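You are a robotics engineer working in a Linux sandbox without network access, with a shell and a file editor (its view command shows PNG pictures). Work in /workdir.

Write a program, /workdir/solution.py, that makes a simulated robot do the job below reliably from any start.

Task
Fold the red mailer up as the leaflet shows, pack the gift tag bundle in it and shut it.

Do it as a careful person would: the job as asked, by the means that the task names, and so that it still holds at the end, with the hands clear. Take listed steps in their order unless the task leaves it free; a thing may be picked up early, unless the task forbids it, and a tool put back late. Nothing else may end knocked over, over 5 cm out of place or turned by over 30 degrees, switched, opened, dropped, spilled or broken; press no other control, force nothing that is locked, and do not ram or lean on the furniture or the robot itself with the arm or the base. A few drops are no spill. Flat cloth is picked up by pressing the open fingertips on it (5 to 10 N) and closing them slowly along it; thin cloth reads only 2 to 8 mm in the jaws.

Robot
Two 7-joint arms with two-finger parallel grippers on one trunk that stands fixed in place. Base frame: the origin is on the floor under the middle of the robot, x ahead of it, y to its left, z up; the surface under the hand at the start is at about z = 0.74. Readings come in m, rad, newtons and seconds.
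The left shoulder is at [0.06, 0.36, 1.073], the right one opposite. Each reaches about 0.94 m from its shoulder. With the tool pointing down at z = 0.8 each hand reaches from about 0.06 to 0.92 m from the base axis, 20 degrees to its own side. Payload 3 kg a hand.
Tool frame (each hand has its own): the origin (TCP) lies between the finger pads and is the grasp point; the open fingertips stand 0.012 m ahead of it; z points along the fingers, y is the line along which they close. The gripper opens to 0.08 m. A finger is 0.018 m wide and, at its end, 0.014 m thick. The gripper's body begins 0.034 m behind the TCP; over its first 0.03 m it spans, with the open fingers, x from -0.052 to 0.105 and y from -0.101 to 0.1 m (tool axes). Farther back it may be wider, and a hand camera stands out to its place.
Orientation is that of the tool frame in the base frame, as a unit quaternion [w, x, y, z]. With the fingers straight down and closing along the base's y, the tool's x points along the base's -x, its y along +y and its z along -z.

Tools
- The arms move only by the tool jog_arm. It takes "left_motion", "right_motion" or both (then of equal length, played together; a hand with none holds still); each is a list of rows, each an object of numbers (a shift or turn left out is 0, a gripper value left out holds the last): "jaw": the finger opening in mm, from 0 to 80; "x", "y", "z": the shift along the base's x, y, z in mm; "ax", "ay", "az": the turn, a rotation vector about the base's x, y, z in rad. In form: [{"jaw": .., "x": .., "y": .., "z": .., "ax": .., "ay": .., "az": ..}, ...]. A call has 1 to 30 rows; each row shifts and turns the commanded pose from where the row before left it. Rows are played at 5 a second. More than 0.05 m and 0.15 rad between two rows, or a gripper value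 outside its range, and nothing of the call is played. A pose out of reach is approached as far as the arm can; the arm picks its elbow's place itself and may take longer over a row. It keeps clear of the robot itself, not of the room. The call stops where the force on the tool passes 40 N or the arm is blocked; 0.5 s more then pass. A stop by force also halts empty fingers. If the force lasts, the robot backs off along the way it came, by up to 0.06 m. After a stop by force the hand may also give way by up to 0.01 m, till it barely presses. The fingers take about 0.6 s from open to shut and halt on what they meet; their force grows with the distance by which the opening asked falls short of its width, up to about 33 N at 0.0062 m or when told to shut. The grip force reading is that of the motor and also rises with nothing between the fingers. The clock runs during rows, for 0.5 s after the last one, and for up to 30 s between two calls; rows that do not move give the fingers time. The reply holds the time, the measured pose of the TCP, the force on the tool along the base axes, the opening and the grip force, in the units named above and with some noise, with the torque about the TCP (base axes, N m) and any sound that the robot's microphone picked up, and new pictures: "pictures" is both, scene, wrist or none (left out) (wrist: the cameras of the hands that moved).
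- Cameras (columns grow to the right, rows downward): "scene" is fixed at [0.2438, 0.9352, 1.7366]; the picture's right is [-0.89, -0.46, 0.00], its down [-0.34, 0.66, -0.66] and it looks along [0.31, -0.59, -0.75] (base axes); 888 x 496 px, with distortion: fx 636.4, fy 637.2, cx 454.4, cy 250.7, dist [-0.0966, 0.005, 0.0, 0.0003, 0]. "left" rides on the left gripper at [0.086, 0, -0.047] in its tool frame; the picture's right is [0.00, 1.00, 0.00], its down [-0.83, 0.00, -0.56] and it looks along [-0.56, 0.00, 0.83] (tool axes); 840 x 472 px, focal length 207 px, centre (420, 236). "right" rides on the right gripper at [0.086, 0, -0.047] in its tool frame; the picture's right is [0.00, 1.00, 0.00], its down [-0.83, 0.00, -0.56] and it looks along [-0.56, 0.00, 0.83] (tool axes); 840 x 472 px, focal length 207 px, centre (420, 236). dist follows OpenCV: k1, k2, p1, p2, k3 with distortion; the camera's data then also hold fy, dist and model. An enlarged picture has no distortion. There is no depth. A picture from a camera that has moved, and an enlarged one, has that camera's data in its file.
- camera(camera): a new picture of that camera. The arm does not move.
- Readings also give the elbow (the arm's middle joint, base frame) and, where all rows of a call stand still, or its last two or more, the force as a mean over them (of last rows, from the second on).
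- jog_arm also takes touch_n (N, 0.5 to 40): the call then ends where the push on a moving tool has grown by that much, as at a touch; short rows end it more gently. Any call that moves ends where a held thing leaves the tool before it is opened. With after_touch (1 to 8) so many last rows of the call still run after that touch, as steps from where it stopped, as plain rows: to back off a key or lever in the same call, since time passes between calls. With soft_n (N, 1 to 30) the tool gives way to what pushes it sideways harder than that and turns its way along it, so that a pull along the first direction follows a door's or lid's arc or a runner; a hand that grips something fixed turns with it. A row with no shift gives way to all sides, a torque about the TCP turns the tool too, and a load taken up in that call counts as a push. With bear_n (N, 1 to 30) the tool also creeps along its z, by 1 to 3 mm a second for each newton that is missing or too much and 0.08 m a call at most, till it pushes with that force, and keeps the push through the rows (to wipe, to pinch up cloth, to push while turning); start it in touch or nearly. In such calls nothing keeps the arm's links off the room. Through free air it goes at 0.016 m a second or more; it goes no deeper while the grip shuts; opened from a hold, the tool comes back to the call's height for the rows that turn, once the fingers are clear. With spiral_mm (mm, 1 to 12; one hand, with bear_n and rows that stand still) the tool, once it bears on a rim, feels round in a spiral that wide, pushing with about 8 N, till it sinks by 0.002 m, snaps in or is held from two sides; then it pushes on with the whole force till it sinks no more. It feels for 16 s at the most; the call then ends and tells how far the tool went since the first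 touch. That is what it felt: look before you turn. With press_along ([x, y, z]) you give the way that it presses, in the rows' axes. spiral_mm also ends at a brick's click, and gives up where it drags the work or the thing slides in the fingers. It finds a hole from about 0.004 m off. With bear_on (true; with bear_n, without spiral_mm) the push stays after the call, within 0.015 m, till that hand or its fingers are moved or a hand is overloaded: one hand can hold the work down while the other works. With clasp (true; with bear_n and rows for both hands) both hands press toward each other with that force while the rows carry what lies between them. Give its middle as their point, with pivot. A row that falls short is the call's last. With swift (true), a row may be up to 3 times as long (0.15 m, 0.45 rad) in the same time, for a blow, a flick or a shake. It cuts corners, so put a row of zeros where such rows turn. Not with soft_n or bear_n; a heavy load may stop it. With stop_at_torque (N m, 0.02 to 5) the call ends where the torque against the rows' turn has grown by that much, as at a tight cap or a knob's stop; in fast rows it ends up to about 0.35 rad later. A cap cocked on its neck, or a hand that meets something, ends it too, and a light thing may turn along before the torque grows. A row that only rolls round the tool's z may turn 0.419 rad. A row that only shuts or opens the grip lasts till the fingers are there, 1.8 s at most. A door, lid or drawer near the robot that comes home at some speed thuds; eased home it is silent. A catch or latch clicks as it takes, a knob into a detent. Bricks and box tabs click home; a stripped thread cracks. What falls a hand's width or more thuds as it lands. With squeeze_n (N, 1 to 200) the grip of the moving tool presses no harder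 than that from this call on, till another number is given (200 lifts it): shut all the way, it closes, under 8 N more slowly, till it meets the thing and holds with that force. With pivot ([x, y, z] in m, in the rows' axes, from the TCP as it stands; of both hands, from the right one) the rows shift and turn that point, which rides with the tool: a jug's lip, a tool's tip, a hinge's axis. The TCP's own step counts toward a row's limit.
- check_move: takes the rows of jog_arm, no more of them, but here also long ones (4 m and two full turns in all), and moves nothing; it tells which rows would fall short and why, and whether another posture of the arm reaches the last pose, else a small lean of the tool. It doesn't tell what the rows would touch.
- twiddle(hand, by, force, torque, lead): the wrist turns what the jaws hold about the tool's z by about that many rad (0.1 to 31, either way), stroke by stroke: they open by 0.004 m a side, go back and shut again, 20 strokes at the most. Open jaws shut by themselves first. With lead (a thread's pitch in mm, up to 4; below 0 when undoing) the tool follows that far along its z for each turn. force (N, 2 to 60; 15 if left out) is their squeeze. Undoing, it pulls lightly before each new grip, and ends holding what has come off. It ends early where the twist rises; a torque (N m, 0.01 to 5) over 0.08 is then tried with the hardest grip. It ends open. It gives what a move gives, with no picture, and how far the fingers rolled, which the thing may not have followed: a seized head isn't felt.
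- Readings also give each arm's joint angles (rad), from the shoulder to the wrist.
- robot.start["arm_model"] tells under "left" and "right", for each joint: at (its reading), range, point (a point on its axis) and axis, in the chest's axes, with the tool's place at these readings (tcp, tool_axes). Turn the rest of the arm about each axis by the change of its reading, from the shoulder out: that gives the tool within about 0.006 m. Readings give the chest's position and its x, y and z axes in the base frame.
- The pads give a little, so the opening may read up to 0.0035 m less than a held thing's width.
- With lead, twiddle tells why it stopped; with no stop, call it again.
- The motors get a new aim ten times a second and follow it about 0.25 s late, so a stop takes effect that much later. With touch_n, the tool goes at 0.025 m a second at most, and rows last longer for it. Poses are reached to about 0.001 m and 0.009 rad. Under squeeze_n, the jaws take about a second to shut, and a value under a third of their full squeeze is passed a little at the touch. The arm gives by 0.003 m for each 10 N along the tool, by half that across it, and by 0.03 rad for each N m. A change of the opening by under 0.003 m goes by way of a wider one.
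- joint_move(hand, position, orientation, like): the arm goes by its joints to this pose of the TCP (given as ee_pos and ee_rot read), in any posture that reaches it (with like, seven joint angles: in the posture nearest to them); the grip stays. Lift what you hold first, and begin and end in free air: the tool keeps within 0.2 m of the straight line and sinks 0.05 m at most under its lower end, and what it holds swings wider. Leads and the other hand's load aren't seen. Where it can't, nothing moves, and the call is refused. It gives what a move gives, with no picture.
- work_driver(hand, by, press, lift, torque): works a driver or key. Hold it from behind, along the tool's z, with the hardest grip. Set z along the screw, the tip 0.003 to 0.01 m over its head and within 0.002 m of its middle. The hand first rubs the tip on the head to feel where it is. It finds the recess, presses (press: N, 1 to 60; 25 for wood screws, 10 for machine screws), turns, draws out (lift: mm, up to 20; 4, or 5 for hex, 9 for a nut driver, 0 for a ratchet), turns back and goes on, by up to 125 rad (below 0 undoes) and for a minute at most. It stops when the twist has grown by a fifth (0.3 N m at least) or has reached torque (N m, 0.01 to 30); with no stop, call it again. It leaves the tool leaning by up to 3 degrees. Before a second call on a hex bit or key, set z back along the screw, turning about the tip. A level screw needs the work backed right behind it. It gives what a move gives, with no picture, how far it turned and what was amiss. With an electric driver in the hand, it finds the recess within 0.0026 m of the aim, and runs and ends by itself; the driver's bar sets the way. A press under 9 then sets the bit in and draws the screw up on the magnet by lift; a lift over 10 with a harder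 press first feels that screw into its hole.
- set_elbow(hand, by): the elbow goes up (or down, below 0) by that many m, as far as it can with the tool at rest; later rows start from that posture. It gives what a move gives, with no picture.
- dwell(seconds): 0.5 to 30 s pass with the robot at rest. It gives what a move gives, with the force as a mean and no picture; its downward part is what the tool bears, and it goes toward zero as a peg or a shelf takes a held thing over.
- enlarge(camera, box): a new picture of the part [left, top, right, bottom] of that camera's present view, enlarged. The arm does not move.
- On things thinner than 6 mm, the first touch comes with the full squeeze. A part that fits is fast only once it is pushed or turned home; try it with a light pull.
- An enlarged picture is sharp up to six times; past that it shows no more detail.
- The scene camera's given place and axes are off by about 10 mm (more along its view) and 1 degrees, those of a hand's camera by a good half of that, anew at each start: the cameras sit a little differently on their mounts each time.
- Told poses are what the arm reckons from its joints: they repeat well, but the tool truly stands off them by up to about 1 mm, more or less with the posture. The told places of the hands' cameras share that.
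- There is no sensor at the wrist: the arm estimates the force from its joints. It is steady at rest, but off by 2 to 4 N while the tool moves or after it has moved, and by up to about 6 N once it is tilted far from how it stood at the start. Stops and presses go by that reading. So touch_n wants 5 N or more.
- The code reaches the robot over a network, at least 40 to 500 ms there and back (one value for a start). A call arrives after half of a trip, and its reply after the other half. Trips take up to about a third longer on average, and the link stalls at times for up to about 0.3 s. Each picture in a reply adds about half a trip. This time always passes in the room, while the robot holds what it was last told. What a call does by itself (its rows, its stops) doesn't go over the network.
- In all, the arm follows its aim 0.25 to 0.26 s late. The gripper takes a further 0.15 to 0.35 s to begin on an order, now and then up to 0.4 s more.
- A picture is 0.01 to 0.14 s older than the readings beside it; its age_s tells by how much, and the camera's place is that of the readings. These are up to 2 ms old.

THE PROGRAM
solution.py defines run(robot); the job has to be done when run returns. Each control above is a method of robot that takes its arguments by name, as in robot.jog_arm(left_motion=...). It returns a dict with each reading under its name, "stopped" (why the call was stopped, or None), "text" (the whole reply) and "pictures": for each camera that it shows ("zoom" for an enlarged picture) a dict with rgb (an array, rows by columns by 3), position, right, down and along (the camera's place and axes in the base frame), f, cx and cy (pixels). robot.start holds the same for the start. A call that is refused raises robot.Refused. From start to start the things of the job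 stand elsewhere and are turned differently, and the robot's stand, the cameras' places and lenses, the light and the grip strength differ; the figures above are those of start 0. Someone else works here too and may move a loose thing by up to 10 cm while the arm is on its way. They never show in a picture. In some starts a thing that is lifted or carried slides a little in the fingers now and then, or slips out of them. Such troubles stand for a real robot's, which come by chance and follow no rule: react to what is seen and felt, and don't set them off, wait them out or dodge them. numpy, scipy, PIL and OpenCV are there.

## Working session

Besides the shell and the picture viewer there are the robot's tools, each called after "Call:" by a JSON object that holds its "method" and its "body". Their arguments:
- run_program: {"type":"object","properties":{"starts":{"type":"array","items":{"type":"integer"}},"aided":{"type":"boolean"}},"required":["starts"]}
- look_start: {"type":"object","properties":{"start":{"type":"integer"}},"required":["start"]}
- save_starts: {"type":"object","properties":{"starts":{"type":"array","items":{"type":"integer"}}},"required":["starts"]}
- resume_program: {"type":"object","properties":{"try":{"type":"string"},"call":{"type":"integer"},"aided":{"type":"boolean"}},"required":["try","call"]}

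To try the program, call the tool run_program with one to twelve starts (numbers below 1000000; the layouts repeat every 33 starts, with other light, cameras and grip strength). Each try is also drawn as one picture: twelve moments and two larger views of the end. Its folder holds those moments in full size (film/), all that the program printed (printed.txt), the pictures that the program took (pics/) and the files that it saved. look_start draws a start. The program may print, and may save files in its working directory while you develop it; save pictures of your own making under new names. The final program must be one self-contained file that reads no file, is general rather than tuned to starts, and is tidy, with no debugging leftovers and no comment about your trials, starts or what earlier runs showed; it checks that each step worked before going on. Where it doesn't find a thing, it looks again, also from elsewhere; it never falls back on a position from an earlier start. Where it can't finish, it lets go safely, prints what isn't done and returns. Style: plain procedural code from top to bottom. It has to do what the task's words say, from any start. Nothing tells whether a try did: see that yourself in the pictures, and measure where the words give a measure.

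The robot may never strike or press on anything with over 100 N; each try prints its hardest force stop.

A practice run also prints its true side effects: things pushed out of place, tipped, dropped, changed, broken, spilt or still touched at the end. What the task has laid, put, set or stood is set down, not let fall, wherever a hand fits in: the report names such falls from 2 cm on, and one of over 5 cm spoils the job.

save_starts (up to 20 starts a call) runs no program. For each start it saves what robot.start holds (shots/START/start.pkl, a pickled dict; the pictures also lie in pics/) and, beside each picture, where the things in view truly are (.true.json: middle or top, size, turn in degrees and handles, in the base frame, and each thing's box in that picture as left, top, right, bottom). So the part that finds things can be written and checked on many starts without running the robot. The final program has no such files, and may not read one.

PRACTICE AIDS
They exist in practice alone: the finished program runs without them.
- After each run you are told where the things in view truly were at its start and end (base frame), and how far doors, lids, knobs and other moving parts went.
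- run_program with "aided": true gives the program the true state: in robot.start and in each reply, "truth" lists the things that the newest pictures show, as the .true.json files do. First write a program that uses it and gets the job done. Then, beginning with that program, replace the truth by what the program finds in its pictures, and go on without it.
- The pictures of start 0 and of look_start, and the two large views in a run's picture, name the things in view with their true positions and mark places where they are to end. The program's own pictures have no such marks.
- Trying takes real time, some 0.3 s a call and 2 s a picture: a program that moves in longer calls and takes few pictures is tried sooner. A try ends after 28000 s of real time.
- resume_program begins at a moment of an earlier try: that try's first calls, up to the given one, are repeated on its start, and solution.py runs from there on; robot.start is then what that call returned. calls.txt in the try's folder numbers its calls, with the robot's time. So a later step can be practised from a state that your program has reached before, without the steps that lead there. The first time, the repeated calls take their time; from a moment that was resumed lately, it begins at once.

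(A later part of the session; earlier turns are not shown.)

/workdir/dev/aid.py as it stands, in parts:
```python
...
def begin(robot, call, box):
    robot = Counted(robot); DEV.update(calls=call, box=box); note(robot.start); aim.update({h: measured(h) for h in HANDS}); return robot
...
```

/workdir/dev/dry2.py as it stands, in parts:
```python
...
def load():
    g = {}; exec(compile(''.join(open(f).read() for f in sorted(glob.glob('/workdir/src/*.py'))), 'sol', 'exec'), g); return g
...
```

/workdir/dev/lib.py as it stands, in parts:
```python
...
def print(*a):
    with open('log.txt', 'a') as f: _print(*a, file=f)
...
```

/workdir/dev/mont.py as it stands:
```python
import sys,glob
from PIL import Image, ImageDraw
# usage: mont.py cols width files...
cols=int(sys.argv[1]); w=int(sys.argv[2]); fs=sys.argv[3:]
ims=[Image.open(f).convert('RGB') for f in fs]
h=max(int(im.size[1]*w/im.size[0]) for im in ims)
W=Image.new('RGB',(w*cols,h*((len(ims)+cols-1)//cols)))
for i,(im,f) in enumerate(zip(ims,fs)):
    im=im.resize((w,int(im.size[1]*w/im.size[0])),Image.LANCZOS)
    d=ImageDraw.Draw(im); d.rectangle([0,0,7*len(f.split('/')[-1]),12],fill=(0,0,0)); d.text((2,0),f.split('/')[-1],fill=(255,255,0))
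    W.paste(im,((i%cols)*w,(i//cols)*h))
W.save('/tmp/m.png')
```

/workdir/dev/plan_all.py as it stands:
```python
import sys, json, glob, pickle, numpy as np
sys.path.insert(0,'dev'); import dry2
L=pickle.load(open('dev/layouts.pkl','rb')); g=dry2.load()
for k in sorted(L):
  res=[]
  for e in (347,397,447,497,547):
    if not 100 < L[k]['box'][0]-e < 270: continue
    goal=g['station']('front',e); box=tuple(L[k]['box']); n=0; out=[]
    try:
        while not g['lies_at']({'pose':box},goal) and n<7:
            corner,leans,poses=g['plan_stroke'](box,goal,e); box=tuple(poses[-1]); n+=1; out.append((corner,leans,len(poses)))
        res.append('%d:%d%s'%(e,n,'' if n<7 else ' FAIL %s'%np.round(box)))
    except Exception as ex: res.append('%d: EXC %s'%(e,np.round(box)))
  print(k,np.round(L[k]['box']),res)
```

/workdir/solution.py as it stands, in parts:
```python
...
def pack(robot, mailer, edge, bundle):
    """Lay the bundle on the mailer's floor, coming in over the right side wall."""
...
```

```bash
cd /workdir; cat src/b_sight.py
```

```text
# ---------------------------------------------------------------- the mailer's shape

def both_sides(half):
    return half + [(-u, v) for u, v in reversed(half)]


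def cut_pattern():
    """Panels of the blank: name, parent, crease (axis, place) and flat outline."""
    panels = [
        ('base', None, None, both_sides([(85.85, -53.5), (85.85, 53.5)])),
        ('front', 'base', ('v', -53.5), both_sides([(0, -93), (7, -96), (10, -103), (83.35, -103), (83.35, -53.5)])),
        ('back', 'base', ('v', 53.5), both_sides([(83.35, 53.5), (83.35, 103.5)])),
        ('lid', 'back', ('v', 103.5), both_sides([(78.5, 103.5), (78.5, 208)])),
        ('flap', 'lid', ('v', 208), both_sides([(74, 208), (74, 234), (71.3, 244.5), (64, 251.8), (54, 254.5)]))]
    for side in (1, -1):
        ear = [(83.35, 55.5), (133.5, 55.5), (133.5, 86), (110, 100.5), (83.35, 102)]
        for name, parent, crease, outline in (
                ('front ear', 'front', 83.35, [(u, -v) for u, v in ear]),
                ('back ear', 'back', 83.35, ear),
                ('wing', 'lid', 77.45, [(77.45, 105), (100, 119), (112, 135), (120.5, 152), (120.5, 189), (77.45, 204)]),
                ('outer', 'base', 85.85, [(85.85, -54.3), (135.75, -54.3), (135.75, 54.3), (85.85, 54.3)]),
                ('ridge', ('outer', side), 135.75, [(135.75, -53), (140.55, -53), (140.55, 53), (135.75, 53)]),
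                ('inner', ('ridge', side), 140.55, [(140.55, -51.5), (190.5, -48.5), (190.5, 48.5), (140.55, 51.5)])):
            panels.append(((name, side), parent, ('u', side * crease), [(side * u, v) for u, v in outline]))
    return panels


PANELS = cut_pattern()


def panel_corners(pose, folds):
    """Corners of every panel in the base frame; folds maps a panel's name to its angle."""
    frames = {None: (turn('z', pose[2]), place(pose, (0, 0, 1.2)))}
    corners = []
    for name, parent, crease, outline in PANELS:
        rot, origin = frames[parent]
        if folds.get(name):
            axis, at = crease
            point = np.array([at, 0, 0] if axis == 'u' else [0, at, 0])
            bend = turn('y', -np.sign(at) * folds[name]) if axis == 'u' else turn('x', np.sign(at) * folds[name])
            rot, origin = rot @ bend, origin + rot @ (point - bend @ point)
        frames[name] = rot, origin
        corners.append(origin + np.array(outline) @ rot[:, :2].T)
    return corners


# ---------------------------------------------------------------- seeing

CLEAR_ROWS = 280                 # the hand hides the picture below this row
GRID = np.meshgrid(np.arange(250, 1100, 2.0), np.arange(-650, 750, 2.0), indexing='ij')
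mount = np.zeros(6)              # error of the right hand camera's told place and axes


def make_view(picture):
    rgb = cv2.GaussianBlur(picture['rgb'].astype(np.float32), (0, 0), 0.7)
    red, green, blue = np.moveaxis(rgb + 6, 2, 0)
    return dict(origin=np.array(picture['position']) * 1000, f=picture['f'], centre=np.array([picture['cx'], picture['cy']]) - 0.5,
                axes=np.column_stack([picture['right'], picture['down'], picture['along']]),
                light=np.log(red + green + blue), yellow=np.log(green / blue), tint=red - green,
                red=((red > 1.6 * green) & (red > 1.5 * blue) & (green < 1.35 * blue)).astype(np.float32))


def eye(view, error=mount):
    return view['origin'] + view['axes'] @ error[:3], view['axes'] @ Rotation.from_rotvec(error[3:], degrees=True).as_matrix()


def project(view, points, error=mount):
    origin, axes = eye(view, error)
    local = (points - origin) @ axes
    return view['centre'] + view['f'] * local[..., :2] / np.maximum(local[..., 2:], 1)


def sample(image, pixels):
    """Values at pixel positions; NaN outside the clear part of the picture."""
    pixels = np.clip(pixels, -9, 2000).astype(np.float32)
    return cv2.remap(image[:CLEAR_ROWS], pixels[..., 0], pixels[..., 1], cv2.INTER_LINEAR, borderValue=np.nan)


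def from_above(view, layer, height=0):
    """A layer of the view laid out on GRID at a height."""
    return sample(view[layer], project(view, np.stack([*GRID, np.full_like(GRID[0], MAT + height)], -1)))


def filled(shape, polygons):
    mask = np.zeros(shape, np.uint8)
    for polygon in polygons:
        cv2.fillPoly(mask, [np.round(np.clip(polygon, -3000, 3000) * 8).astype(np.int32)], 1, shift=3)
    return mask.astype(np.float32)


def search_mailer(view, folds, about, yaws):
    """Rough pose at which the mailer's outline covers the red best."""
    red = np.nan_to_num(2 * from_above(view, 'red')[::2, ::2] - 1)
    red = cv2.copyMakeBorder(red, 80, 80, 80, 80, cv2.BORDER_CONSTANT, value=0)
    origin = eye(view)[0]
    found = []
    for yaw in yaws:
        cast = [origin + (corners - origin) * (origin[2] - MAT) / (origin[2] - corners[:, 2:]) for corners in panel_corners((*about, yaw), folds)]
        inside = filled((161, 161), [(corners[:, 1::-1] - about[::-1]) / 4 + 80 for corners in cast])
        score = cv2.matchTemplate(red, 1.5 * inside - 0.5 * cv2.dilate(inside, np.ones((9, 9))), cv2.TM_CCORR)
        row, column = np.unravel_index(score.argmax(), score.shape)
        found.append((score.max(), GRID[0][2 * row, 0], GRID[1][0, 2 * column], yaw))
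    return max(found)[1:]


def rim_weights():
    """Matrices that turn the stacked corners into points on the edges and into their directions."""
    points, ways, first = [], [], 0
    total = sum(len(panel[3]) for panel in PANELS)
    for *_, outline in PANELS:
        ends = np.eye(total)[first:first + len(outline)]
        for i in range(len(outline)):
            count = int(np.hypot(*np.subtract(outline[i], outline[i - 1])) // 6)
            points += [ends[i - 1] + (k + 0.5) / count * (ends[i] - ends[i - 1]) for k in range(count)]
            ways += [(ends[i] - ends[i - 1]) / 100] * count
        first += len(outline)
    return np.array(points), np.array(ways)


RIM, RIM_WAYS = rim_weights()


def match_outline(view, corners, error, reach):
    """For the rim points on the model's outline: their normals and where the red ends along them."""
    stacked = np.vstack(corners)
    pixels = project(view, RIM @ stacked, error)
    along = project(view, (RIM + RIM_WAYS) @ stacked, error) - pixels
    normal = along[:, ::-1] * [1, -1] / (np.linalg.norm(along, axis=1, keepdims=True) + 1e-9)
    model = filled(view['red'].shape, [project(view, panel, error) for panel in corners])
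    sides = sample(model, pixels[:, None] + np.array([-5, -2.5, 2.5, 5])[:, None] * normal[:, None])
    outward = (sides[:, 1] > 0.9) & (sides[:, 2:].sum(1) < 0.1)
    inward = (sides[:, 2] > 0.9) & (sides[:, :2].sum(1) < 0.1)
    index = np.flatnonzero(outward | inward)
    if not len(index):
        return index, np.zeros((0, 2)), np.zeros((0, 2)), 0
    normal = normal[index] * np.where(outward[index], 1, -1)[:, None]
    steps = np.arange(-reach - 2, reach + 2.1, 0.5)
    line = pixels[index, None] + steps[:, None] * normal[:, None]
    red, tint = sample(view['red'], line), sample(view['tint'], line)
    drop = np.nan_to_num((tint[:, 2:-6] - tint[:, 6:-2]) * (red[:, :-8] > 0.5) * (red[:, 8:] < 0.5))
    best = (drop / (1 + (steps[4:-4] / reach) ** 2)).argmax(1)
    near = np.clip(drop - 0.6 * drop[np.arange(len(best)), best, None], 0, None) * (abs(np.arange(drop.shape[1]) - best[:, None]) <= 3)
    good = near.sum(1) > 0
    offset = near[good] @ steps[4:-4] / near[good].sum(1)
    return index[good], normal[good], pixels[index[good]] + offset[:, None] * normal[good], len(index)


def fit_mailer(views, pose, folds, loose=(), calibrate=False):
    """Refine the pose, the loose folds and, if asked, the camera's mount on the outline in the views.

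    Returns the pose, the folds and the share of the outline that was found where the model has it.
    """
    start = np.array([*pose, *(folds[name] for name in loose), *(mount if calibrate else ())], float)
    slack = np.array([50, 50, 20] + [8] * len(loose) + [4, 4, 4, 0.5, 0.5, 0.5] * calibrate)

    def unpack(values):
        return panel_corners(values[:3], {**folds, **dict(zip(loose, values[3:]))}), values[-6:] if calibrate else mount

    def misses(values):
        corners, error = unpack(values)
        points = RIM @ np.vstack(corners)
        return np.concatenate([((project(view, points[index], error) - seen) * normal).sum(1)
                               for view, (index, normal, seen, _) in zip(views, matches)] + [(values - start) / slack])
    values = start
    for reach in (20, 14, 9, 6, 4, 3):
        matches = [match_outline(view, *unpack(values), reach) for view in views]
        values = least_squares(misses, values, loss='cauchy', f_scale=reach / 5, x_scale=slack, max_nfev=8).x
    if calibrate:
        mount[:] = values[-6:]
    share = (abs(misses(values)[:-len(start)]) < 1.5).sum() / max(40, sum(match[3] for match in matches))
    return (values[0], values[1], wrap(values[2])), {**folds, **dict(zip(loose, values[3:]))}, share


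def steps_across(view, axis, within):
    """Rise in brightness along x (axis 0) or y (axis 1) that runs straight across a part of GRID."""
    light = np.where(within & (from_above(view, 'red') == 0), from_above(view, 'light'), np.nan)
    rise = np.ma.masked_invalid(np.roll(light, -2, axis) - np.roll(light, 2, axis))
    return np.where(rise.count(1 - axis) > 40, np.ma.median(rise, 1 - axis).filled(0), 0)


def find_table_edge(view):
    """The table's front edge: the long straight step from the dark floor up to its top."""
    rise = steps_across(view, 0, (GRID[0] < eye(view)[0][0] + 30) & (abs(GRID[1] - 50) < 400))
    peak = rise.argmax()
    weight = np.clip(rise - rise[peak] / 2, 0, None) * (abs(np.arange(len(rise)) - peak) < 5)
    return float(weight @ GRID[0][:, 0] / weight.sum()) if rise[peak] > 0.2 else None


def mismatch(view, pose, folds):
    """Number of pixels that are red outside the model's outline or not red inside it."""
    model = filled(view['red'].shape, [project(view, panel) for panel in panel_corners(pose, folds)])
    return abs(model - view['red'])[:CLEAR_ROWS].sum()


def find_bundle(view, edge, about, radius):
    """Pose of the bundle near a place: a tan block of its size with nothing like it round it."""
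    yellow = from_above(view, 'yellow')
    on_mat = (GRID[0] > edge + 30) & (GRID[0] < edge + 420) & (abs(GRID[1]) < 450) & (from_above(view, 'red') == 0)
    if not on_mat.any():
        return None
    plain = np.percentile(yellow[on_mat], 35)
    tan = np.minimum(*(np.nan_to_num((from_above(view, 'yellow', height) - plain) * (1 - from_above(view, 'red', height)))
                       for height in (0, 22)))
    tan = np.clip((tan - 0.12) / 0.2, 0, 1).astype(np.float32)
    allowed = (np.hypot(GRID[0] - about[0], GRID[1] - about[1]) < radius) & (GRID[0] > edge) & (GRID[0] < edge + 450)
    found = []
    for yaw in range(-90, 90, 10):
        inner, outer = (filled((71, 71), [cv2.boxPoints(((35, 35), (length, length - 16), 90 - yaw))]) for length in (39, 58))
        ring = outer - cv2.dilate(inner, np.ones((7, 7)))
        score = cv2.filter2D(tan, -1, inner / inner.sum() - 1.5 * ring / ring.sum()) * allowed
        found.append((score.max(), GRID[0].flat[score.argmax()], GRID[1].flat[score.argmax()], yaw))
    score, *pose = max(found)
    if score < 0.4:
        return None
    points = np.column_stack([axis[cv2.blur(tan, (2, 2)) * tan > 0.4] for axis in GRID])
    points = points[(abs((points - pose[:2]) @ turn('z', pose[2])[:2, :2]) < (48, 33)).all(1)]
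    centre, (length, width), yaw = cv2.minAreaRect(points.astype(np.float32))
    if length < width:
        length, width, yaw = width, length, yaw + 90
    return np.array([*centre, wrap(2 * yaw) / 2] if abs(length - 80) < 12 and abs(width - 48) < 10 else pose)
```

View /workdir/runs/061_start55/film.png

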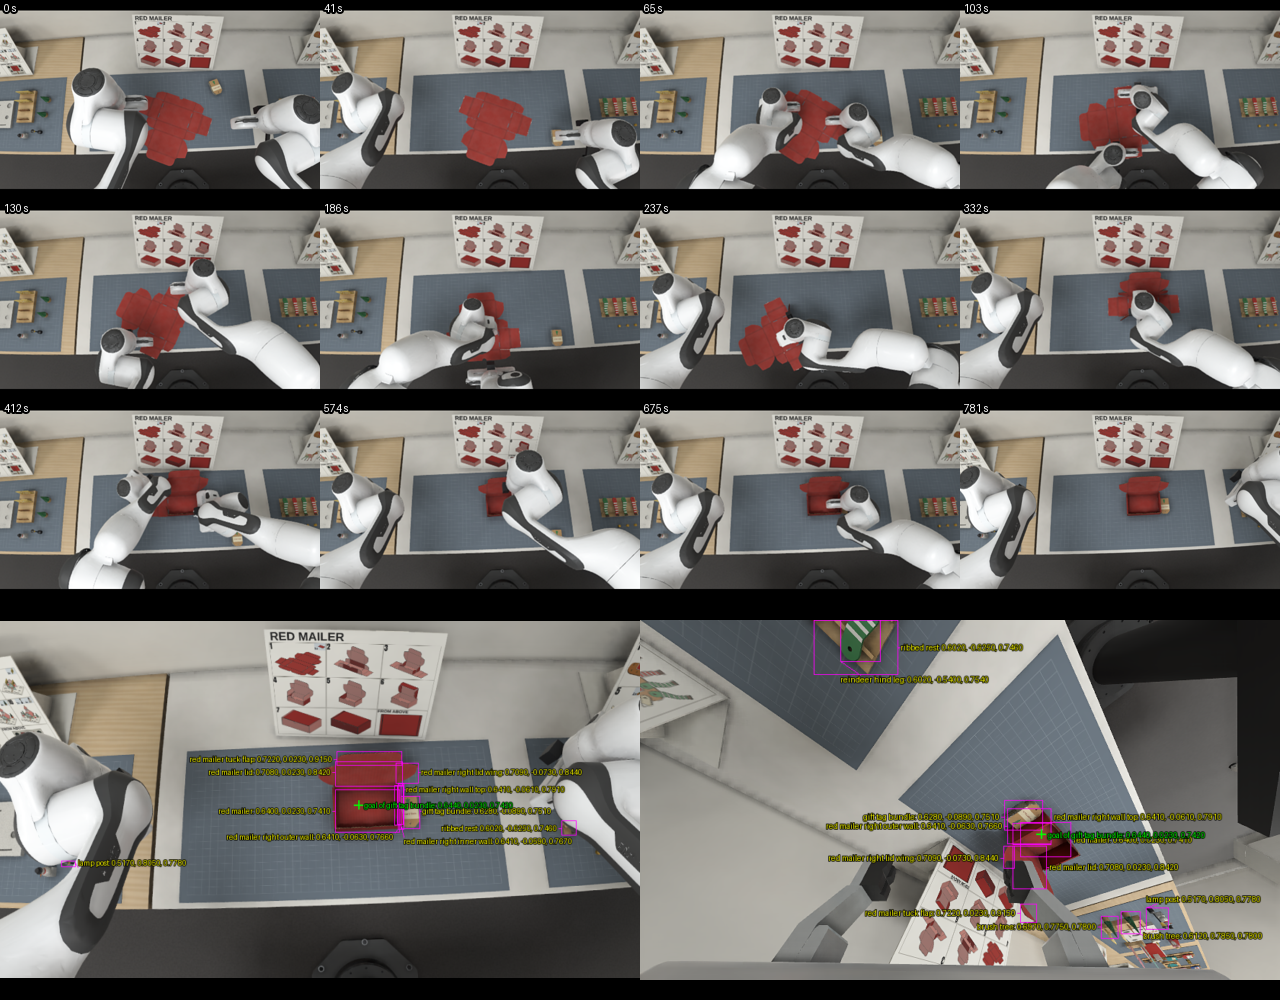

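```bash
cd /workdir; head -3 runs/061_start55/calls.txt | cut -c1-300; wc -l runs/061_start55/calls.txt; awk '{print}' runs/061_start55/calls.txt | cut -c1-220 | sed -n '255,345p'; ls runs/061_start55/pics | tail -30
```

```text
1 2.6 s jog_arm
2 4.6 s jog_arm
3 4.8 s camera
352 runs/061_start55/calls.txt
255 586.9 s jog_arm
256 589.9 s jog_arm
257 591.2 s jog_arm
258 593.2 s jog_arm
259 594.5 s jog_arm
260 597.0 s jog_arm
261 598.0 s jog_arm
262 599.9 s jog_arm
263 601.7 s jog_arm
264 603.5 s jog_arm
265 605.4 s jog_arm
266 607.2 s jog_arm
267 608.7 s jog_arm
268 611.4 s jog_arm
269 613.5 s jog_arm
270 613.8 s camera
271 616.3 s jog_arm
272 616.6 s camera
273 620.3 s jog_arm
274 620.6 s camera
275 623.5 s jog_arm
276 624.8 s joint_move
277 626.8 s jog_arm
278 627.1 s camera
279 629.0 s jog_arm
280 630.7 s jog_arm
281 638.1 s jog_arm
282 639.0 s jog_arm
283 640.8 s jog_arm
284 642.7 s jog_arm
285 644.5 s jog_arm
286 646.0 s jog_arm
287 647.8 s jog_arm
288 649.8 s jog_arm
289 651.7 s jog_arm
290 653.7 s jog_arm
291 654.0 s camera
292 657.7 s jog_arm
293 658.0 s camera
294 661.0 s jog_arm
295 663.3 s jog_arm
296 663.5 s camera
297 665.5 s jog_arm
298 667.3 s jog_arm
299 674.6 s jog_arm
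300 675.7 s jog_arm
301 677.7 s jog_arm
302 679.6 s jog_arm
303 681.4 s jog_arm
304 682.9 s jog_arm
305 684.7 s jog_arm
306 686.6 s jog_arm
307 688.6 s jog_arm
308 691.3 s jog_arm
309 691.6 s camera
310 695.4 s jog_arm
311 695.6 s camera
312 699.4 s jog_arm
313 701.3 s jog_arm
314 701.6 s camera
315 703.5 s jog_arm
316 705.2 s jog_arm
317 712.6 s jog_arm
318 713.5 s jog_arm
319 715.1 s jog_arm
320 717.0 s jog_arm
321 718.8 s jog_arm
322 720.4 s jog_arm
323 722.1 s jog_arm
324 724.1 s jog_arm
325 726.8 s jog_arm
326 728.9 s jog_arm
327 729.1 s camera
328 733.6 s jog_arm
329 733.8 s camera
330 736.9 s jog_arm
331 738.8 s jog_arm
332 739.1 s camera
333 740.9 s jog_arm
334 742.7 s jog_arm
335 750.0 s jog_arm
336 751.0 s jog_arm
337 752.7 s jog_arm
338 754.7 s jog_arm
339 756.4 s jog_arm
340 758.0 s jog_arm
341 759.8 s jog_arm
342 761.7 s jog_arm
343 764.0 s jog_arm
344 766.0 s jog_arm
345 766.2 s camera
317_right.json
317_right.png
319_right.json
319_right.png
321_right.json
321_right.png
325_right.json
325_right.png
339_right.json
339_right.png
341_right.json
341_right.png
344_right.json
344_right.png
358_right.json
358_right.png
360_right.json
360_right.png
363_right.json
363_right.png
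377_right.json
377_right.png
379_right.json
379_right.png
382_right.json
382_right.png
396_right.json
396_right.png
398_right.json
398_right.png
```

```bash
cd /workdir; cat runs/061_start55/calls.txt | sed -n '238,256p'; ls runs/061_start55/pics/*.png | tail -28; cat dev/build.py; cat dev/x6.py
```

```text
238 555.2 s jog_arm
239 556.2 s jog_arm
240 558.0 s jog_arm
241 559.5 s jog_arm
242 560.9 s jog_arm
243 563.0 s jog_arm
244 565.5 s jog_arm
245 567.6 s jog_arm
246 570.9 s jog_arm
247 573.8 s jog_arm
248 574.1 s camera
249 578.0 s jog_arm
250 580.1 s jog_arm
251 580.4 s camera
252 582.9 s jog_arm
253 583.2 s camera
254 585.1 s jog_arm
255 586.9 s jog_arm
256 589.9 s jog_arm
runs/061_start55/pics/067_right.png
runs/061_start55/pics/090_right.png
runs/061_start55/pics/121_right.png
runs/061_start55/pics/140_right.png
runs/061_start55/pics/154_right.png
runs/061_start55/pics/176_right.png
runs/061_start55/pics/189_right.png
runs/061_start55/pics/207_right.png
runs/061_start55/pics/225_right.png
runs/061_start55/pics/262_right.png
runs/061_start55/pics/294_right.png
runs/061_start55/pics/297_right.png
runs/061_start55/pics/299_right.png
runs/061_start55/pics/317_right.png
runs/061_start55/pics/319_right.png
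runs/061_start55/pics/321_right.png
runs/061_start55/pics/325_right.png
runs/061_start55/pics/339_right.png
runs/061_start55/pics/341_right.png
runs/061_start55/pics/344_right.png
runs/061_start55/pics/358_right.png
runs/061_start55/pics/360_right.png
runs/061_start55/pics/363_right.png
runs/061_start55/pics/377_right.png
runs/061_start55/pics/379_right.png
runs/061_start55/pics/382_right.png
runs/061_start55/pics/396_right.png
runs/061_start55/pics/398_right.png
"""build.py [final] [from=RUN:CALL] [stop=step] [block=1] [x=file]"""
import sys, glob, runpy, os
os.chdir('/workdir'); a = dict(x.split('=') if '=' in x else (x, 1) for x in sys.argv[1:])
s = ''.join(open(f).read() for f in sorted(glob.glob('src/*.py')))
if 'final' not in a:
    st, call = None, 0
    if 'from' in a:
        r, call = a['from'].split(':'); st = open('runs/%s/state_%s.pkl' % (r, call), 'rb').read()
    s += open('dev/aid.py').read() + 'STATE = %r\nFROM = %s\nSTOP_AFTER = %r\nSTOP_ON_BLOCK = %r\n' % (st, call, a.get('stop'), 'block' in a)
    if 'x' in a: s += open('dev/' + a['x']).read()
open('solution.py', 'w').write(s); assert runpy.run_path('solution.py')['run']
def run(robot):
    box = (647.7, 15.5, -86.8); robot = begin(robot, 172, box); side = -1; hand = 'left'
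    box = (*place(box, (2 * side, 0, 0))[:2], box[2])
    def astride(z, jaw): return mirrored(box, side, (83.6, -12, z), -90, 0, jaw=jaw)
    aim['left'] = astride(15, 0)[:2]
    move(robot, {hand: [astride(8, 0)]}, step=3)
    move(robot, {hand: [astride(8, 9)] * 2})
    for _ in range(6):
        if heard.count('click') >= 2 or now[hand + '_wrist_force'][2] > 30: break
        move(robot, {hand: [(*bear_down(hand, 3)[:2], 9)] * 2}, squeeze_n=200)
        move(robot, {hand: [shifted(hand, 0, 0)] * 2}, squeeze_n=8)
    move(robot, {hand: [astride(8, 60)] * 4 + [astride(100, 60)]}, squeeze_n=200)
    let_go(robot, 'right')
    def J(tag): log('*', tag, *(np.round(now[h + '_joint angles'], 2).tolist() for h in HANDS), now['t'], now['stopped'])
    near = {'left': way((450, 400, 0), (0, 0, 220), 135, jaw=80), 'right': way((450, -320, 0), (0, 0, 220), -135, jaw=80)}
    far = {'left': way((610, 520, 0), (0, 0, 220), 135, jaw=80), 'right': way((630, -330, 0), (0, 0, 220), -135, jaw=80)}
    J('a'); travel(robot, far); J('far'); travel(robot, near); J('near'); travel(robot, far); J('far')
    for h in HANDS: note(robot.set_elbow(hand=h, by=0.2)); J('elbow ' + h)
    log(now['text'][-300:])
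    for h, q in (('left', (-0.37, 0.2, 0.1, 2.2, 0, 0.8, -1.05)), ('right', (0, 0.2, 0.1, 2.2, 0, 0.8, -0.7))):
        note(robot.joint_move(hand=h, position=now[h + '_ee_pos'], orientation=now[h + '_ee_rot'], like=q)); J('jm ' + h)
    for k in range(3):
        travel(robot, {'right': way(box, (59, -54, 100), 0, 33, TCP), 'left': way(box, (-59, -54, 100), 180, 33, TCP)}); J('work'); travel(robot, far); J('far')
```

```bash
cd /workdir; P=runs/061_start55/pics; python dev/mont.py 2 700 $P/297_right.png $P/299_right.png $P/317_right.png $P/319_right.png $P/321_right.png $P/325_right.png; cat dev/aid.py
```

```text
# ---------------------------------------------------------------- development aids
import builtins, sys, pickle, traceback
np.set_printoptions(precision=1, suppress=True, linewidth=200)
DEV = {'box': (600, 0, -90), 'th': {}, 'calls': 0, 'last': ''}
def log(*a):
    with open('log.txt', 'a') as f: builtins.print(*a, file=f)
def f1(v): return '[' + ' '.join('%.1f' % x for x in v) + ']'
def f0(v): return '[' + ' '.join('%.0f' % x for x in v) + ']'
def short(n): return ''.join(w[0] if w not in ('wing', 'wall') else w[:2] for w in n.split()[2:])
def truth(): return now.get('truth') or []
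def angles(): return ' '.join(sorted('%s=%.0f' % (short(t['name']), t['now']) for t in truth() if 'now' in t and 'mailer' in t['name'] and abs(t['now']) > 0.9))
def say(tag):
    box = DEV['box']; B = turn('z', box[2]); c = place(box, (0, 0, 0))
    m = [t for t in truth() if t['name'] == 'red mailer']
    mm = (f0(B.T @ (np.array(m[0]['centre']) * 1000 - c)) + ' y%.0f t%.0f' % (wrap(m[0]['yaw'] - box[2]), m[0]['tilt'])) if m else ''
    hs = ''
    for h in HANDS:
        p, R = measured(h); q = B.T @ (p + R @ np.array(TIP, float) - c)
        if q[2] < 200: hs += ' %s%s f%s' % (h[0].upper(), f1(q), f0(B.T @ np.array(now[h + '_wrist_force']))) + (' w%.1f' % (1000 * now[h + '_width']) if now[h + '_grip_force'] > 4 else '')
    log('%s #%d t=%.0f%s | %s %s' % (tag, DEV['calls'], now['t'], hs, angles(), mm))
class Counted:
    def __init__(s, robot): s._r = robot
    def __getattr__(s, n):
        f = getattr(s._r, n)
        if n not in ('jog_arm', 'camera', 'enlarge', 'dwell', 'check_move', 'joint_move', 'set_elbow'): return f
        def g(**k):
            DEV['calls'] += 1; r = f(**k); now.update(r)
            fr = sys._getframe(1)
            while fr.f_code.co_name in ('move', 'photograph', 'go'): fr = fr.f_back
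            name = fr.f_code.co_name
            if n == 'jog_arm' and (r['stopped'] or name not in ('travel', 'let_go')): say('  %s:%d' % (name, fr.f_lineno - fr.f_code.co_firstlineno))
            with open('joints.txt', 'a') as fj: builtins.print(DEV['calls'], n, name, *(np.round(now[h + '_joint angles'], 2).tolist() for h in HANDS), file=fj)
            if r['stopped']: log('* STOPPED', r['stopped'][:90], *('[' + ' '.join('%.2f' % x for x in now[h + '_joint angles']) + ']' for h in HANDS))
            for l in sorted(set(r['text'].split('\n'))):
                if l.startswith('heard') or 'short' in l: log('*  >', l[:200])
            return r
        return g
_observe, _attempt, _survey, _find, _fit, _run = observe, attempt, survey, find_bundle, fit_mailer, run
def fit_mailer(views, *a, **k):
    r = _fit(views, *a, **k); DEV['share'][r[0]] = r[2]; DEV['seen'] = truth(); return r
DEV['share'] = {}
def report(mailer, tag):
    DEV['box'] = p = mailer['pose']; m = [t for t in DEV['seen'] if t['name'] == 'red mailer']
    err = f1([*(turn('z', p[2]).T @ (np.array(m[0]['centre']) * 1000 - place(p, (0, 0, 0))))[:2], wrap(m[0]['yaw'] - p[2])]) if m else ''
    fo = ' '.join('%s=%.0f' % (n if isinstance(n, str) else ''.join(w[0] for w in n[0].split()) + '+-'[n[1] < 0], a) for n, a in mailer['folds'].items() if n not in mailer['fixed'])
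    log('* %s #%d t=%.0f %s sh%.2f err%s %s | %s' % (tag, DEV['calls'], now['t'], f1(p), DEV['share'].get(p, 0), err, fo, angles()))
    DEV['mailer'] = mailer
    pickle.dump(dict(mailer=mailer, edge=DEV.get('edge'), mount=mount.copy(), bundle=DEV.get('bundle')), open('state_%d.pkl' % DEV['calls'], 'wb'))
def observe(robot, mailer, *o, **k):
    _observe(robot, mailer, *o, **k); report(mailer, 'seen')
def survey(robot):
    mailer, DEV['edge'] = _survey(robot); report(mailer, 'survey edge %.1f mount %s' % (DEV['edge'], f1(mount))); return mailer, DEV['edge']
def find_bundle(*a):
    b = _find(*a); t = [t for t in truth() if t['name'] == 'gift tag bundle']
    if b is not None: DEV['bundle'] = b
    log('* bundle #%d' % DEV['calls'], None if b is None else f1(b), ('true ' + f0([*np.array(t[0]['centre']) * 1000, wrap(2 * t[0]['yaw']) / 2])) if t else ''); return b
def attempt(robot, step, *d):
    ok = _attempt(robot, step, *d)
    if not ok: log('* BLOCKED', step.__name__)
    if step.__name__ == STOP_AFTER or (not ok and STOP_ON_BLOCK): DEV['halt'] = True
    return ok
_until = until
def until(*a):
    for _ in _until(*a):
        if DEV.get('halt'): raise Unfinished('dev halt')
        yield
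def run(robot):
    robot = Counted(robot)
    if not STATE: return _run(robot)
    DEV['calls'] = FROM; note(robot.start); aim.update({h: measured(h) for h in HANDS})
    st = pickle.loads(STATE); mount[:] = st['mount']; mailer, edge = st['mailer'], st['edge']; DEV.update(box=mailer['pose'], edge=edge, bundle=st['bundle'])
    try:
        if ('outer', 1) not in mailer['fixed']: fold_up(robot, mailer, edge)
        if ('wing', 1) not in mailer['fixed']: pack(robot, mailer, edge, st['bundle'])
        shut(robot, mailer, edge); print('done')
    except (Unfinished, Blocked) as e: print('not done', e)
def begin(robot, call, box):
    robot = Counted(robot); DEV.update(calls=call, box=box); note(robot.start); aim.update({h: measured(h) for h in HANDS}); return robot
def true_box():
    m = [t for t in truth() if t['name'] == 'red mailer'][0]; return (m['centre'][0] * 1000, m['centre'][1] * 1000, m['yaw'])
```

View /tmp/m.png

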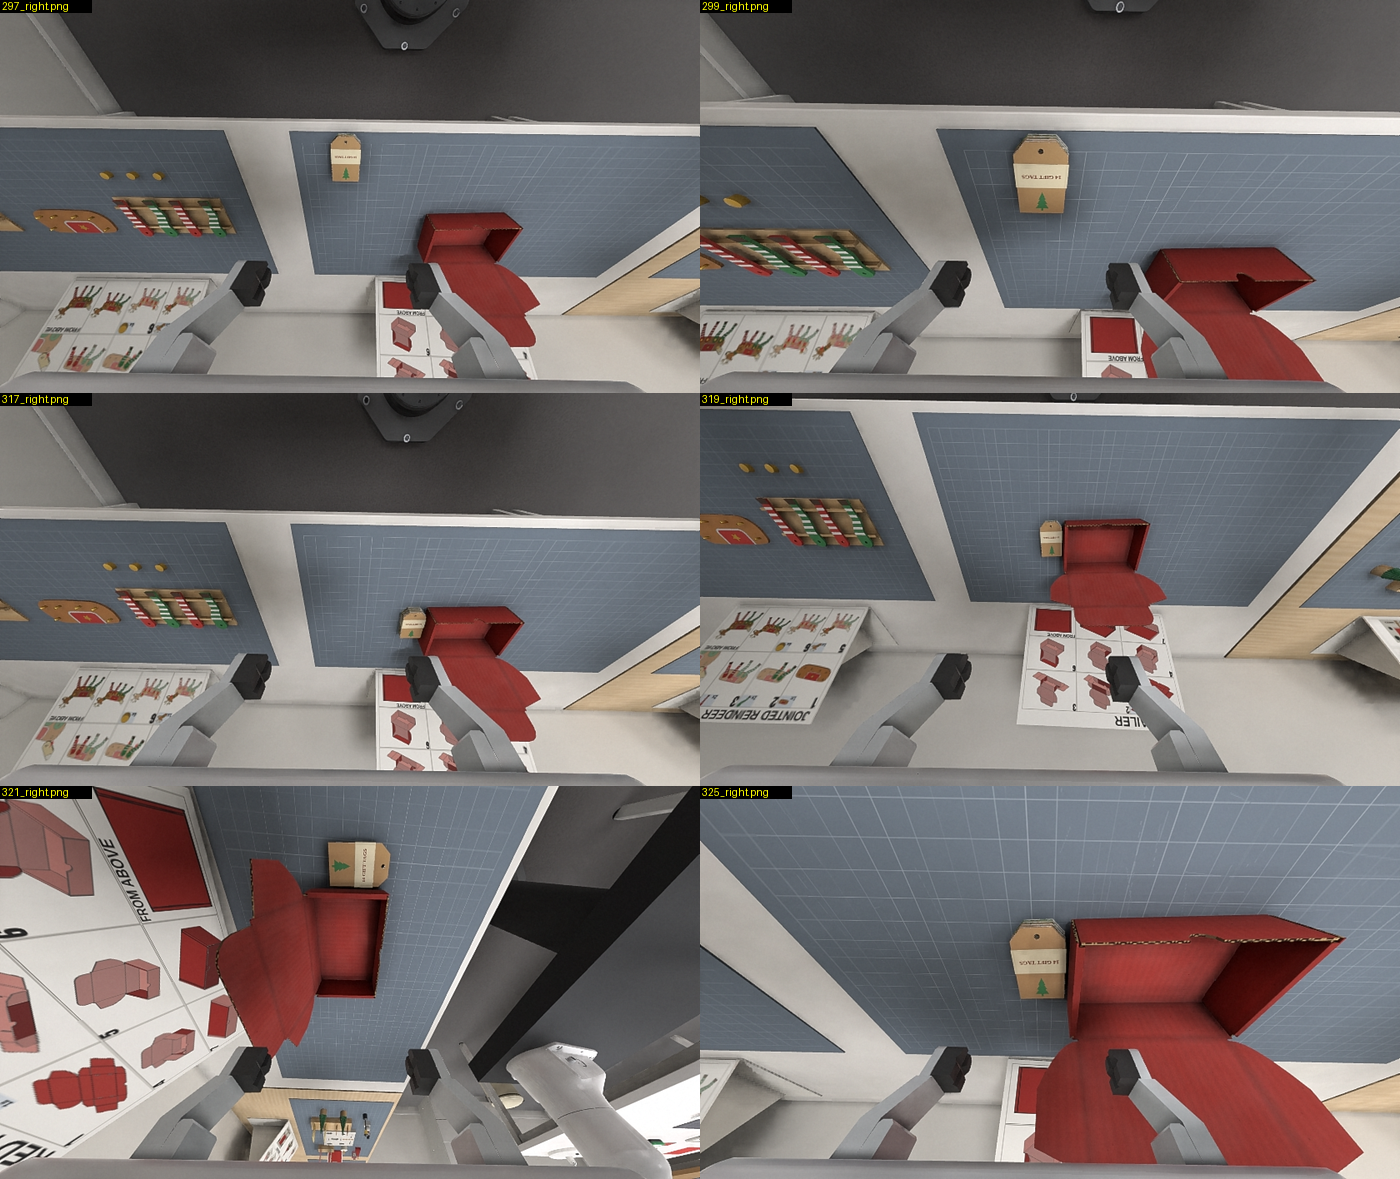

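```bash
cd /workdir; cp solution.py dev/solution_061.py; rm -rf dev/src_061; cp -r src dev/src_061
cat > dev/x7.py <<'EOF'
def run(robot):
    box = (640, 23, -90); robot = begin(robot, 249, box); edge = EDGE
    fixed = dict.fromkeys([(n, s) for n in ('outer', 'ridge', 'inner', 'front ear', 'back ear') for s in (1, -1)] + ['front'], 90)
    mailer = dict(pose=box, folds={'back': 85, 'lid': 5, 'flap': 0, **fixed}, fixed=fixed); DEV['edge'] = edge
    global STOP_AFTER; STOP_AFTER = 'move_bundle'
    try: pack(robot, mailer, edge, np.array([edge + 60, -245, 0.]))
    except Unfinished as e: print(e)
EOF
grep -h "survey edge" runs/*start22/log.txt runs/*start55/log.txt 2>/dev/null | head; python - <<'EOF'
import json,glob
print(glob.glob('/workdir/shots/22/pics/*'))
EOF
grep -n "edge" dev/plan_all.py | head
```

```text
['/workdir/shots/22/pics/000_scene.png', '/workdir/shots/22/pics/000_left.json', '/workdir/shots/22/pics/000_left.png', '/workdir/shots/22/pics/000_scene.json', '/workdir/shots/22/pics/000_scene.true.json', '/workdir/shots/22/pics/000_right.true.json', '/workdir/shots/22/pics/000_right.png', '/workdir/shots/22/pics/000_left.true.json', '/workdir/shots/22/pics/000_right.json']
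```

View /workdir/runs/061_start66/film.png

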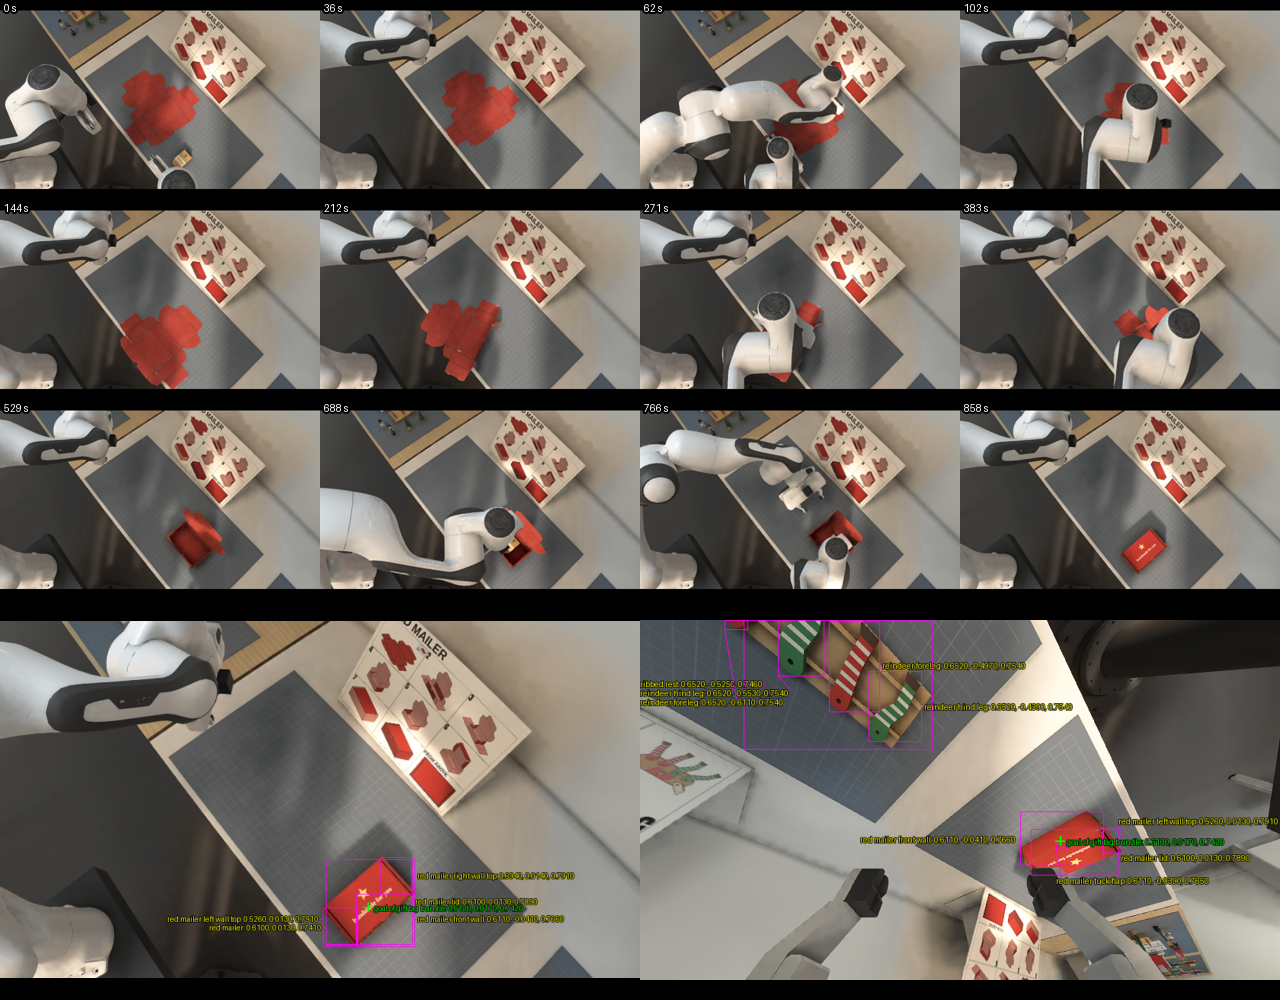

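```bash
cd /workdir; sed -i 's/edge = EDGE/edge = 397/' dev/x7.py; python dev/build.py x=x7.py
```

```text
(no output)
```

Call:
{"method": "resume_program", "body": {"try": "061_start55", "call": 249, "aided": true}}

```text
start 55: the program ran to its end; ended at 632 s after 31 calls; force stops 2, the hardest at 40 N; side effects: none; picture: runs/062_start55/film.png
truly, at the start (base frame, m): red mailer middle [0.586, 0.066, 0.741], turned 68.0 degrees; gift tag bundle middle [0.73, -0.16, 0.751], turned -162.0 degrees; red mailer inside top [0.583, 0.068, 0.742], turned 68.0 degrees; red mailer left inner wall middle [0.524, -0.087, 0.741], turned to 0.0 degrees (shut 90.0, open 0.0); red mailer left wall top middle [0.534, -0.062, 0.741], turned to 0.0 degrees (shut 90.0, open 0.0); red mailer right back ear middle [0.555, 0.194, 0.741], turned to 0.0 degrees (shut 90.0, open 0.0); red mailer right inner wall middle [0.648, 0.219, 0.741], turned to 0.0 degrees (shut 90.0, open 0.0); red mailer right lid wing middle [0.476, 0.215, 0.741], turned to 0.0 degrees (shut 90.0, open 0.0); red mailer left outer wall middle [0.545, -0.036, 0.741], turned to -0.0 degrees (shut 90.0, open 0.0); red mailer right wall top middle [0.638, 0.195, 0.741], turned to 0.0 degrees (shut 90.0, open 0.0); red mailer right outer wall middle [0.628, 0.169, 0.741], turned to -0.0 degrees (shut 90.0, open 0.0); red mailer left front ear middle [0.618, -0.061, 0.741], turned to -0.0 degrees (shut 90.0, open 0.0); red mailer left back ear middle [0.475, -0.003, 0.741], turned to 0.0 degrees (shut 90.0, open 0.0); red mailer back wall middle [0.513, 0.096, 0.741], turned to -0.0 degrees (shut 90.0, open 0.0); red mailer right front ear middle [0.698, 0.136, 0.741], turned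 to -0.0 degrees (shut 90.0, open 0.0); red mailer lid middle [0.442, 0.125, 0.741], turned to -0.0 degrees (shut 90.0, open 0.0)
truly, at the end (base frame, m): red mailer middle [0.637, 0.028, 0.741], turned -89.0 degrees; gift tag bundle middle [0.622, -0.085, 0.751], turned -179.0 degrees; red mailer inside top [0.641, 0.028, 0.742], turned -89.0 degrees; reindeer hind leg middle [0.602, -0.54, 0.754], turned -90.0 degrees; red mailer right lid wing middle [0.708, -0.067, 0.844], turned to -0.0 degrees (shut 90.0, open 0.0); red mailer right wall top middle [0.639, -0.056, 0.791], turned to 88.2 degrees (shut 90.0, open 0.0); brush tree middle [0.612, 0.785, 0.78], turned -90.0 degrees; brush tree middle [0.697, 0.775, 0.78], turned -90.0 degrees; red mailer right outer wall middle [0.639, -0.058, 0.766], turned to 89.5 degrees (shut 90.0, open 0.0); red mailer right front ear middle [0.609, -0.056, 0.765], turned to 89.5 degrees (shut 90.0, open 0.0); red mailer right inner wall middle [0.639, -0.053, 0.767], turned to 92.2 degrees (shut 90.0, open 0.0); red mailer right back ear middle [0.672, -0.055, 0.766], turned to 89.4 degrees (shut 90.0, open 0.0); lamp post middle [0.517, 0.805, 0.778], turned -90.0 degrees; ribbed rest middle [0.602, -0.625, 0.746], turned 0.0 degrees; red mailer tuck flap middle [0.72, 0.029, 0.915], turned to 0.5 degrees (shut 90.0, open 0.0); red mailer lid middle [0.706, 0.029, 0.842], turned to -5.8 degrees (shut 90.0, open 0.0)
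truly, parts that move: red mailer left inner wall turns from 90 (shut) to 0 (open) degrees: 0 at the start, 0 to 107.7 on the way, 91.2 at the end; red mailer left wall top turns from 90 (shut) to 0 (open) degrees: 0 at the start, -0.6 to 88.7 on the way, 88 at the end; red mailer right back ear turns from 90 (shut) to 0 (open) degrees: 0 at the start, -11.1 to 150.5 on the way, 89.4 at the end; red mailer right inner wall turns from 90 (shut) to 0 (open) degrees: 0 at the start, 0 to 106.1 on the way, 92.2 at the end; red mailer right lid wing turns from 90 (shut) to 0 (open) degrees: 0 at the start, 0 to 0.1 on the way, -0 at the end; red mailer left outer wall turns from 90 (shut) to 0 (open) degrees: -0 at the start, -0.1 to 90.5 on the way, 89.4 at the end; red mailer right wall top turns from 90 (shut) to 0 (open) degrees: 0 at the start, 0 to 95.9 on the way, 88.2 at the end; red mailer right outer wall turns from 90 (shut) to 0 (open) degrees: -0 at the start, -0 to 90.5 on the way, 89.5 at the end
dev halt
```

```bash
cd /workdir; cut -c1-260 runs/062_start55/log.txt; cat runs/062_start55/joints.txt | cut -c1-40
```

```text
* bundle #251 [462.0 -248.0 0.0] true [455 -244 751 0]
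* bundle #253 [462.0 -249.0 0.0] true [455 -244 751 0]
  move_bundle:7 #254 t=585 R[271.4 -178.4 34.3] f[-0 0 -1] | bwa=85 fwa=90 l=-6 rbe=89 rfe=90 riwa=92 rowa=90 rwat=88 [-1 -3 1] y2 t0
  move_bundle:8 #255 t=587 R[271.9 -177.7 9.1] f[-2 2 -0] | bwa=85 fwa=90 l=-6 rbe=89 rfe=90 riwa=92 rowa=90 rwat=88 [-1 -3 1] y2 t0
  move_bundle:9 #256 t=590 R[271.9 -177.8 9.1] f[-3 3 -1] w48.6 | bwa=85 fwa=90 l=-6 rbe=89 rfe=90 riwa=92 rowa=90 rwat=88 [-1 -3 1] y2 t0
  travel:5 #260 t=597 R[-0.4 3.1 78.2] f[-1 -0 -3] | bwa=85 fwa=90 l=-6 lbe=89 liwa=91 lowa=89 lwat=88 rbe=89 rfe=90 riwa=92 rowa=90 rwat=88 [-5 -3 1] y1 t0
* STOPPED stopped in row 6 (right hand): the held thing left the tool; the commanded pose is now the [-0.26 0.19 -0.03 2.09 0.00 0.86 -1.07] [0.56 0.73 0.03 1.65 -0.10 0.70 0.66]
  set_bundle_down:5 #262 t=600 R[-0.1 2.9 78.0] f[-1 -0 -2] | bwa=85 fwa=90 l=-6 lbe=89 liwa=91 lowa=89 lwat=88 rbe=89 rfe=90 riwa=92 rowa=90 rwat=88 [-5 -3 1] y1 t0
  back_out:6 #263 t=602 R[-0.1 2.9 78.0] f[-1 -0 -2] | bwa=85 fwa=90 l=-6 lbe=89 liwa=91 lowa=89 lwat=88 rbe=89 rfe=90 riwa=92 rowa=90 rwat=88 [-5 -3 1] y1 t0
  back_out:7 #264 t=604 R[-0.1 2.9 77.9] f[-1 -1 -1] | bwa=85 fwa=90 l=-6 lbe=89 liwa=91 lowa=89 lwat=88 rbe=89 rfe=90 riwa=92 rowa=90 rwat=88 [-5 -3 1] y1 t0
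  back_out:6 #265 t=606 R[-0.1 2.9 77.9] f[-0 -0 -0] | bwa=85 fwa=90 l=-6 lbe=89 liwa=91 lowa=89 lwat=88 rbe=89 rfe=90 riwa=92 rowa=90 rwat=88 [-5 -3 1] y1 t0
  back_out:7 #266 t=607 R[0.4 -0.2 128.0] f[1 1 -2] | bwa=85 fwa=90 l=-6 liwa=91 lwat=88 rbe=89 rfe=90 riwa=92 rowa=90 rwat=88 [-5 -3 1] y1 t0
* BLOCKED move_bundle
* bundle #270 None true [622 -85 751 1]
* bundle #272 [630.0 -88.0 0.0] true [622 -85 751 1]
* seen #280 t=632 [653.9 35.6 -92.9] sh0.73 err[8.5 -16.5 3.9] back=85 lid=1 flap=7 | fwa=90 l=-6 rbe=89 rfe=90 riwa=92 rowa=90 rwat=88
250 jog_arm travel [-0.26, 0.19, -0.03, 
251 camera look [-0.26, 0.19, -0.03, 2.0
252 jog_arm travel [-0.26, 0.19, -0.03, 
253 camera move_bundle [-0.26, 0.19, -0.
254 jog_arm move_bundle [-0.26, 0.19, -0
255 jog_arm move_bundle [-0.26, 0.19, -0
256 jog_arm move_bundle [-0.26, 0.19, -0
257 jog_arm travel [-0.26, 0.19, -0.03, 
258 jog_arm travel [-0.26, 0.19, -0.03, 
259 jog_arm travel [-0.26, 0.19, -0.03, 
260 jog_arm travel [-0.26, 0.19, -0.03, 
261 jog_arm travel [-0.26, 0.19, -0.03, 
262 jog_arm set_bundle_down [-0.26, 0.19
263 jog_arm back_out [-0.26, 0.19, -0.03
264 jog_arm back_out [-0.25, 0.12, -0.03
265 jog_arm back_out [-0.25, 0.12, -0.03
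266 jog_arm back_out [-0.25, 0.12, -0.03
267 jog_arm travel [-0.25, 0.12, -0.03, 
268 jog_arm travel [-0.25, 0.19, -0.03, 
269 jog_arm travel [-0.25, 0.19, -0.03, 
270 camera look [-0.25, 0.19, -0.03, 2.0
271 jog_arm travel [-0.25, 0.19, -0.03, 
272 camera look [-0.25, 0.19, -0.03, 2.0
273 jog_arm travel [-0.25, 0.19, -0.03, 
274 camera look [-0.25, 0.19, -0.03, 2.0
275 jog_arm travel [-0.25, 0.19, -0.03, 
276 camera look [-0.25, 0.19, -0.03, 2.0
277 jog_arm travel [-0.25, 0.19, -0.03, 
278 camera look [-0.25, 0.19, -0.03, 2.0
279 jog_arm travel [-0.26, 0.19, -0.03, 
280 joint_move park [-0.26, 0.19, -0.03,
```

```bash
cd /workdir; ls runs/061_start55/pics | head -14; cat runs/061_start55/pics/297_right.json | head -c 700; python - <<'EOF'
import json, glob, numpy as np, runpy
from PIL import Image
S = runpy.run_path('dev/solution_061.py')
def view(f):
    j = json.load(open(f[:-4] + '.json')); j['rgb'] = np.array(Image.open(f).convert('RGB'))
    j.setdefault('f', j.get('fx'))
    return S['make_view'](j)
fs = [f for f in sorted(glob.glob('runs/061_start55/pics/*_right.png')) if '000_' not in f][:4]
print(fs)
views = [view(f) for f in fs]
pose = S['search_mailer'](views[0], {}, np.array((660, 0)), range(-180, 180, 6))
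print(S['fit_mailer'](views, pose, {}, calibrate=True), S['mount'], S['find_table_edge'](views[2]))
EOF
```

```text
000_left.json
000_left.png
000_right.json
000_right.png
000_scene.json
000_scene.png
003_right.json
003_right.png
006_right.json
006_right.png
008_right.json
008_right.png
011_right.json
011_right.png
{"position": [0.3442, -0.2429, 1.0412], "right": [-0.0002, 1.0, 0.0083], "down": [0.8284, -0.0045, 0.5602], "along": [0.5602, 0.007, -0.8283], "f": 206.8, "cx": 420.0, "cy": 236.0, "age_s": 0.116}['runs/061_start55/pics/003_right.png', 'runs/061_start55/pics/006_right.png', 'runs/061_start55/pics/008_right.png', 'runs/061_start55/pics/011_right.png']
((np.float64(587.3515800313326), np.float64(68.11515549178473), np.float64(68.25381957599154)), {}, np.float64(0.9948914431673053)) [ 5.89150459 -2.76642624 -1.7528741   0.07788564  0.0159091  -1.15558664] 400.64179176638584
```

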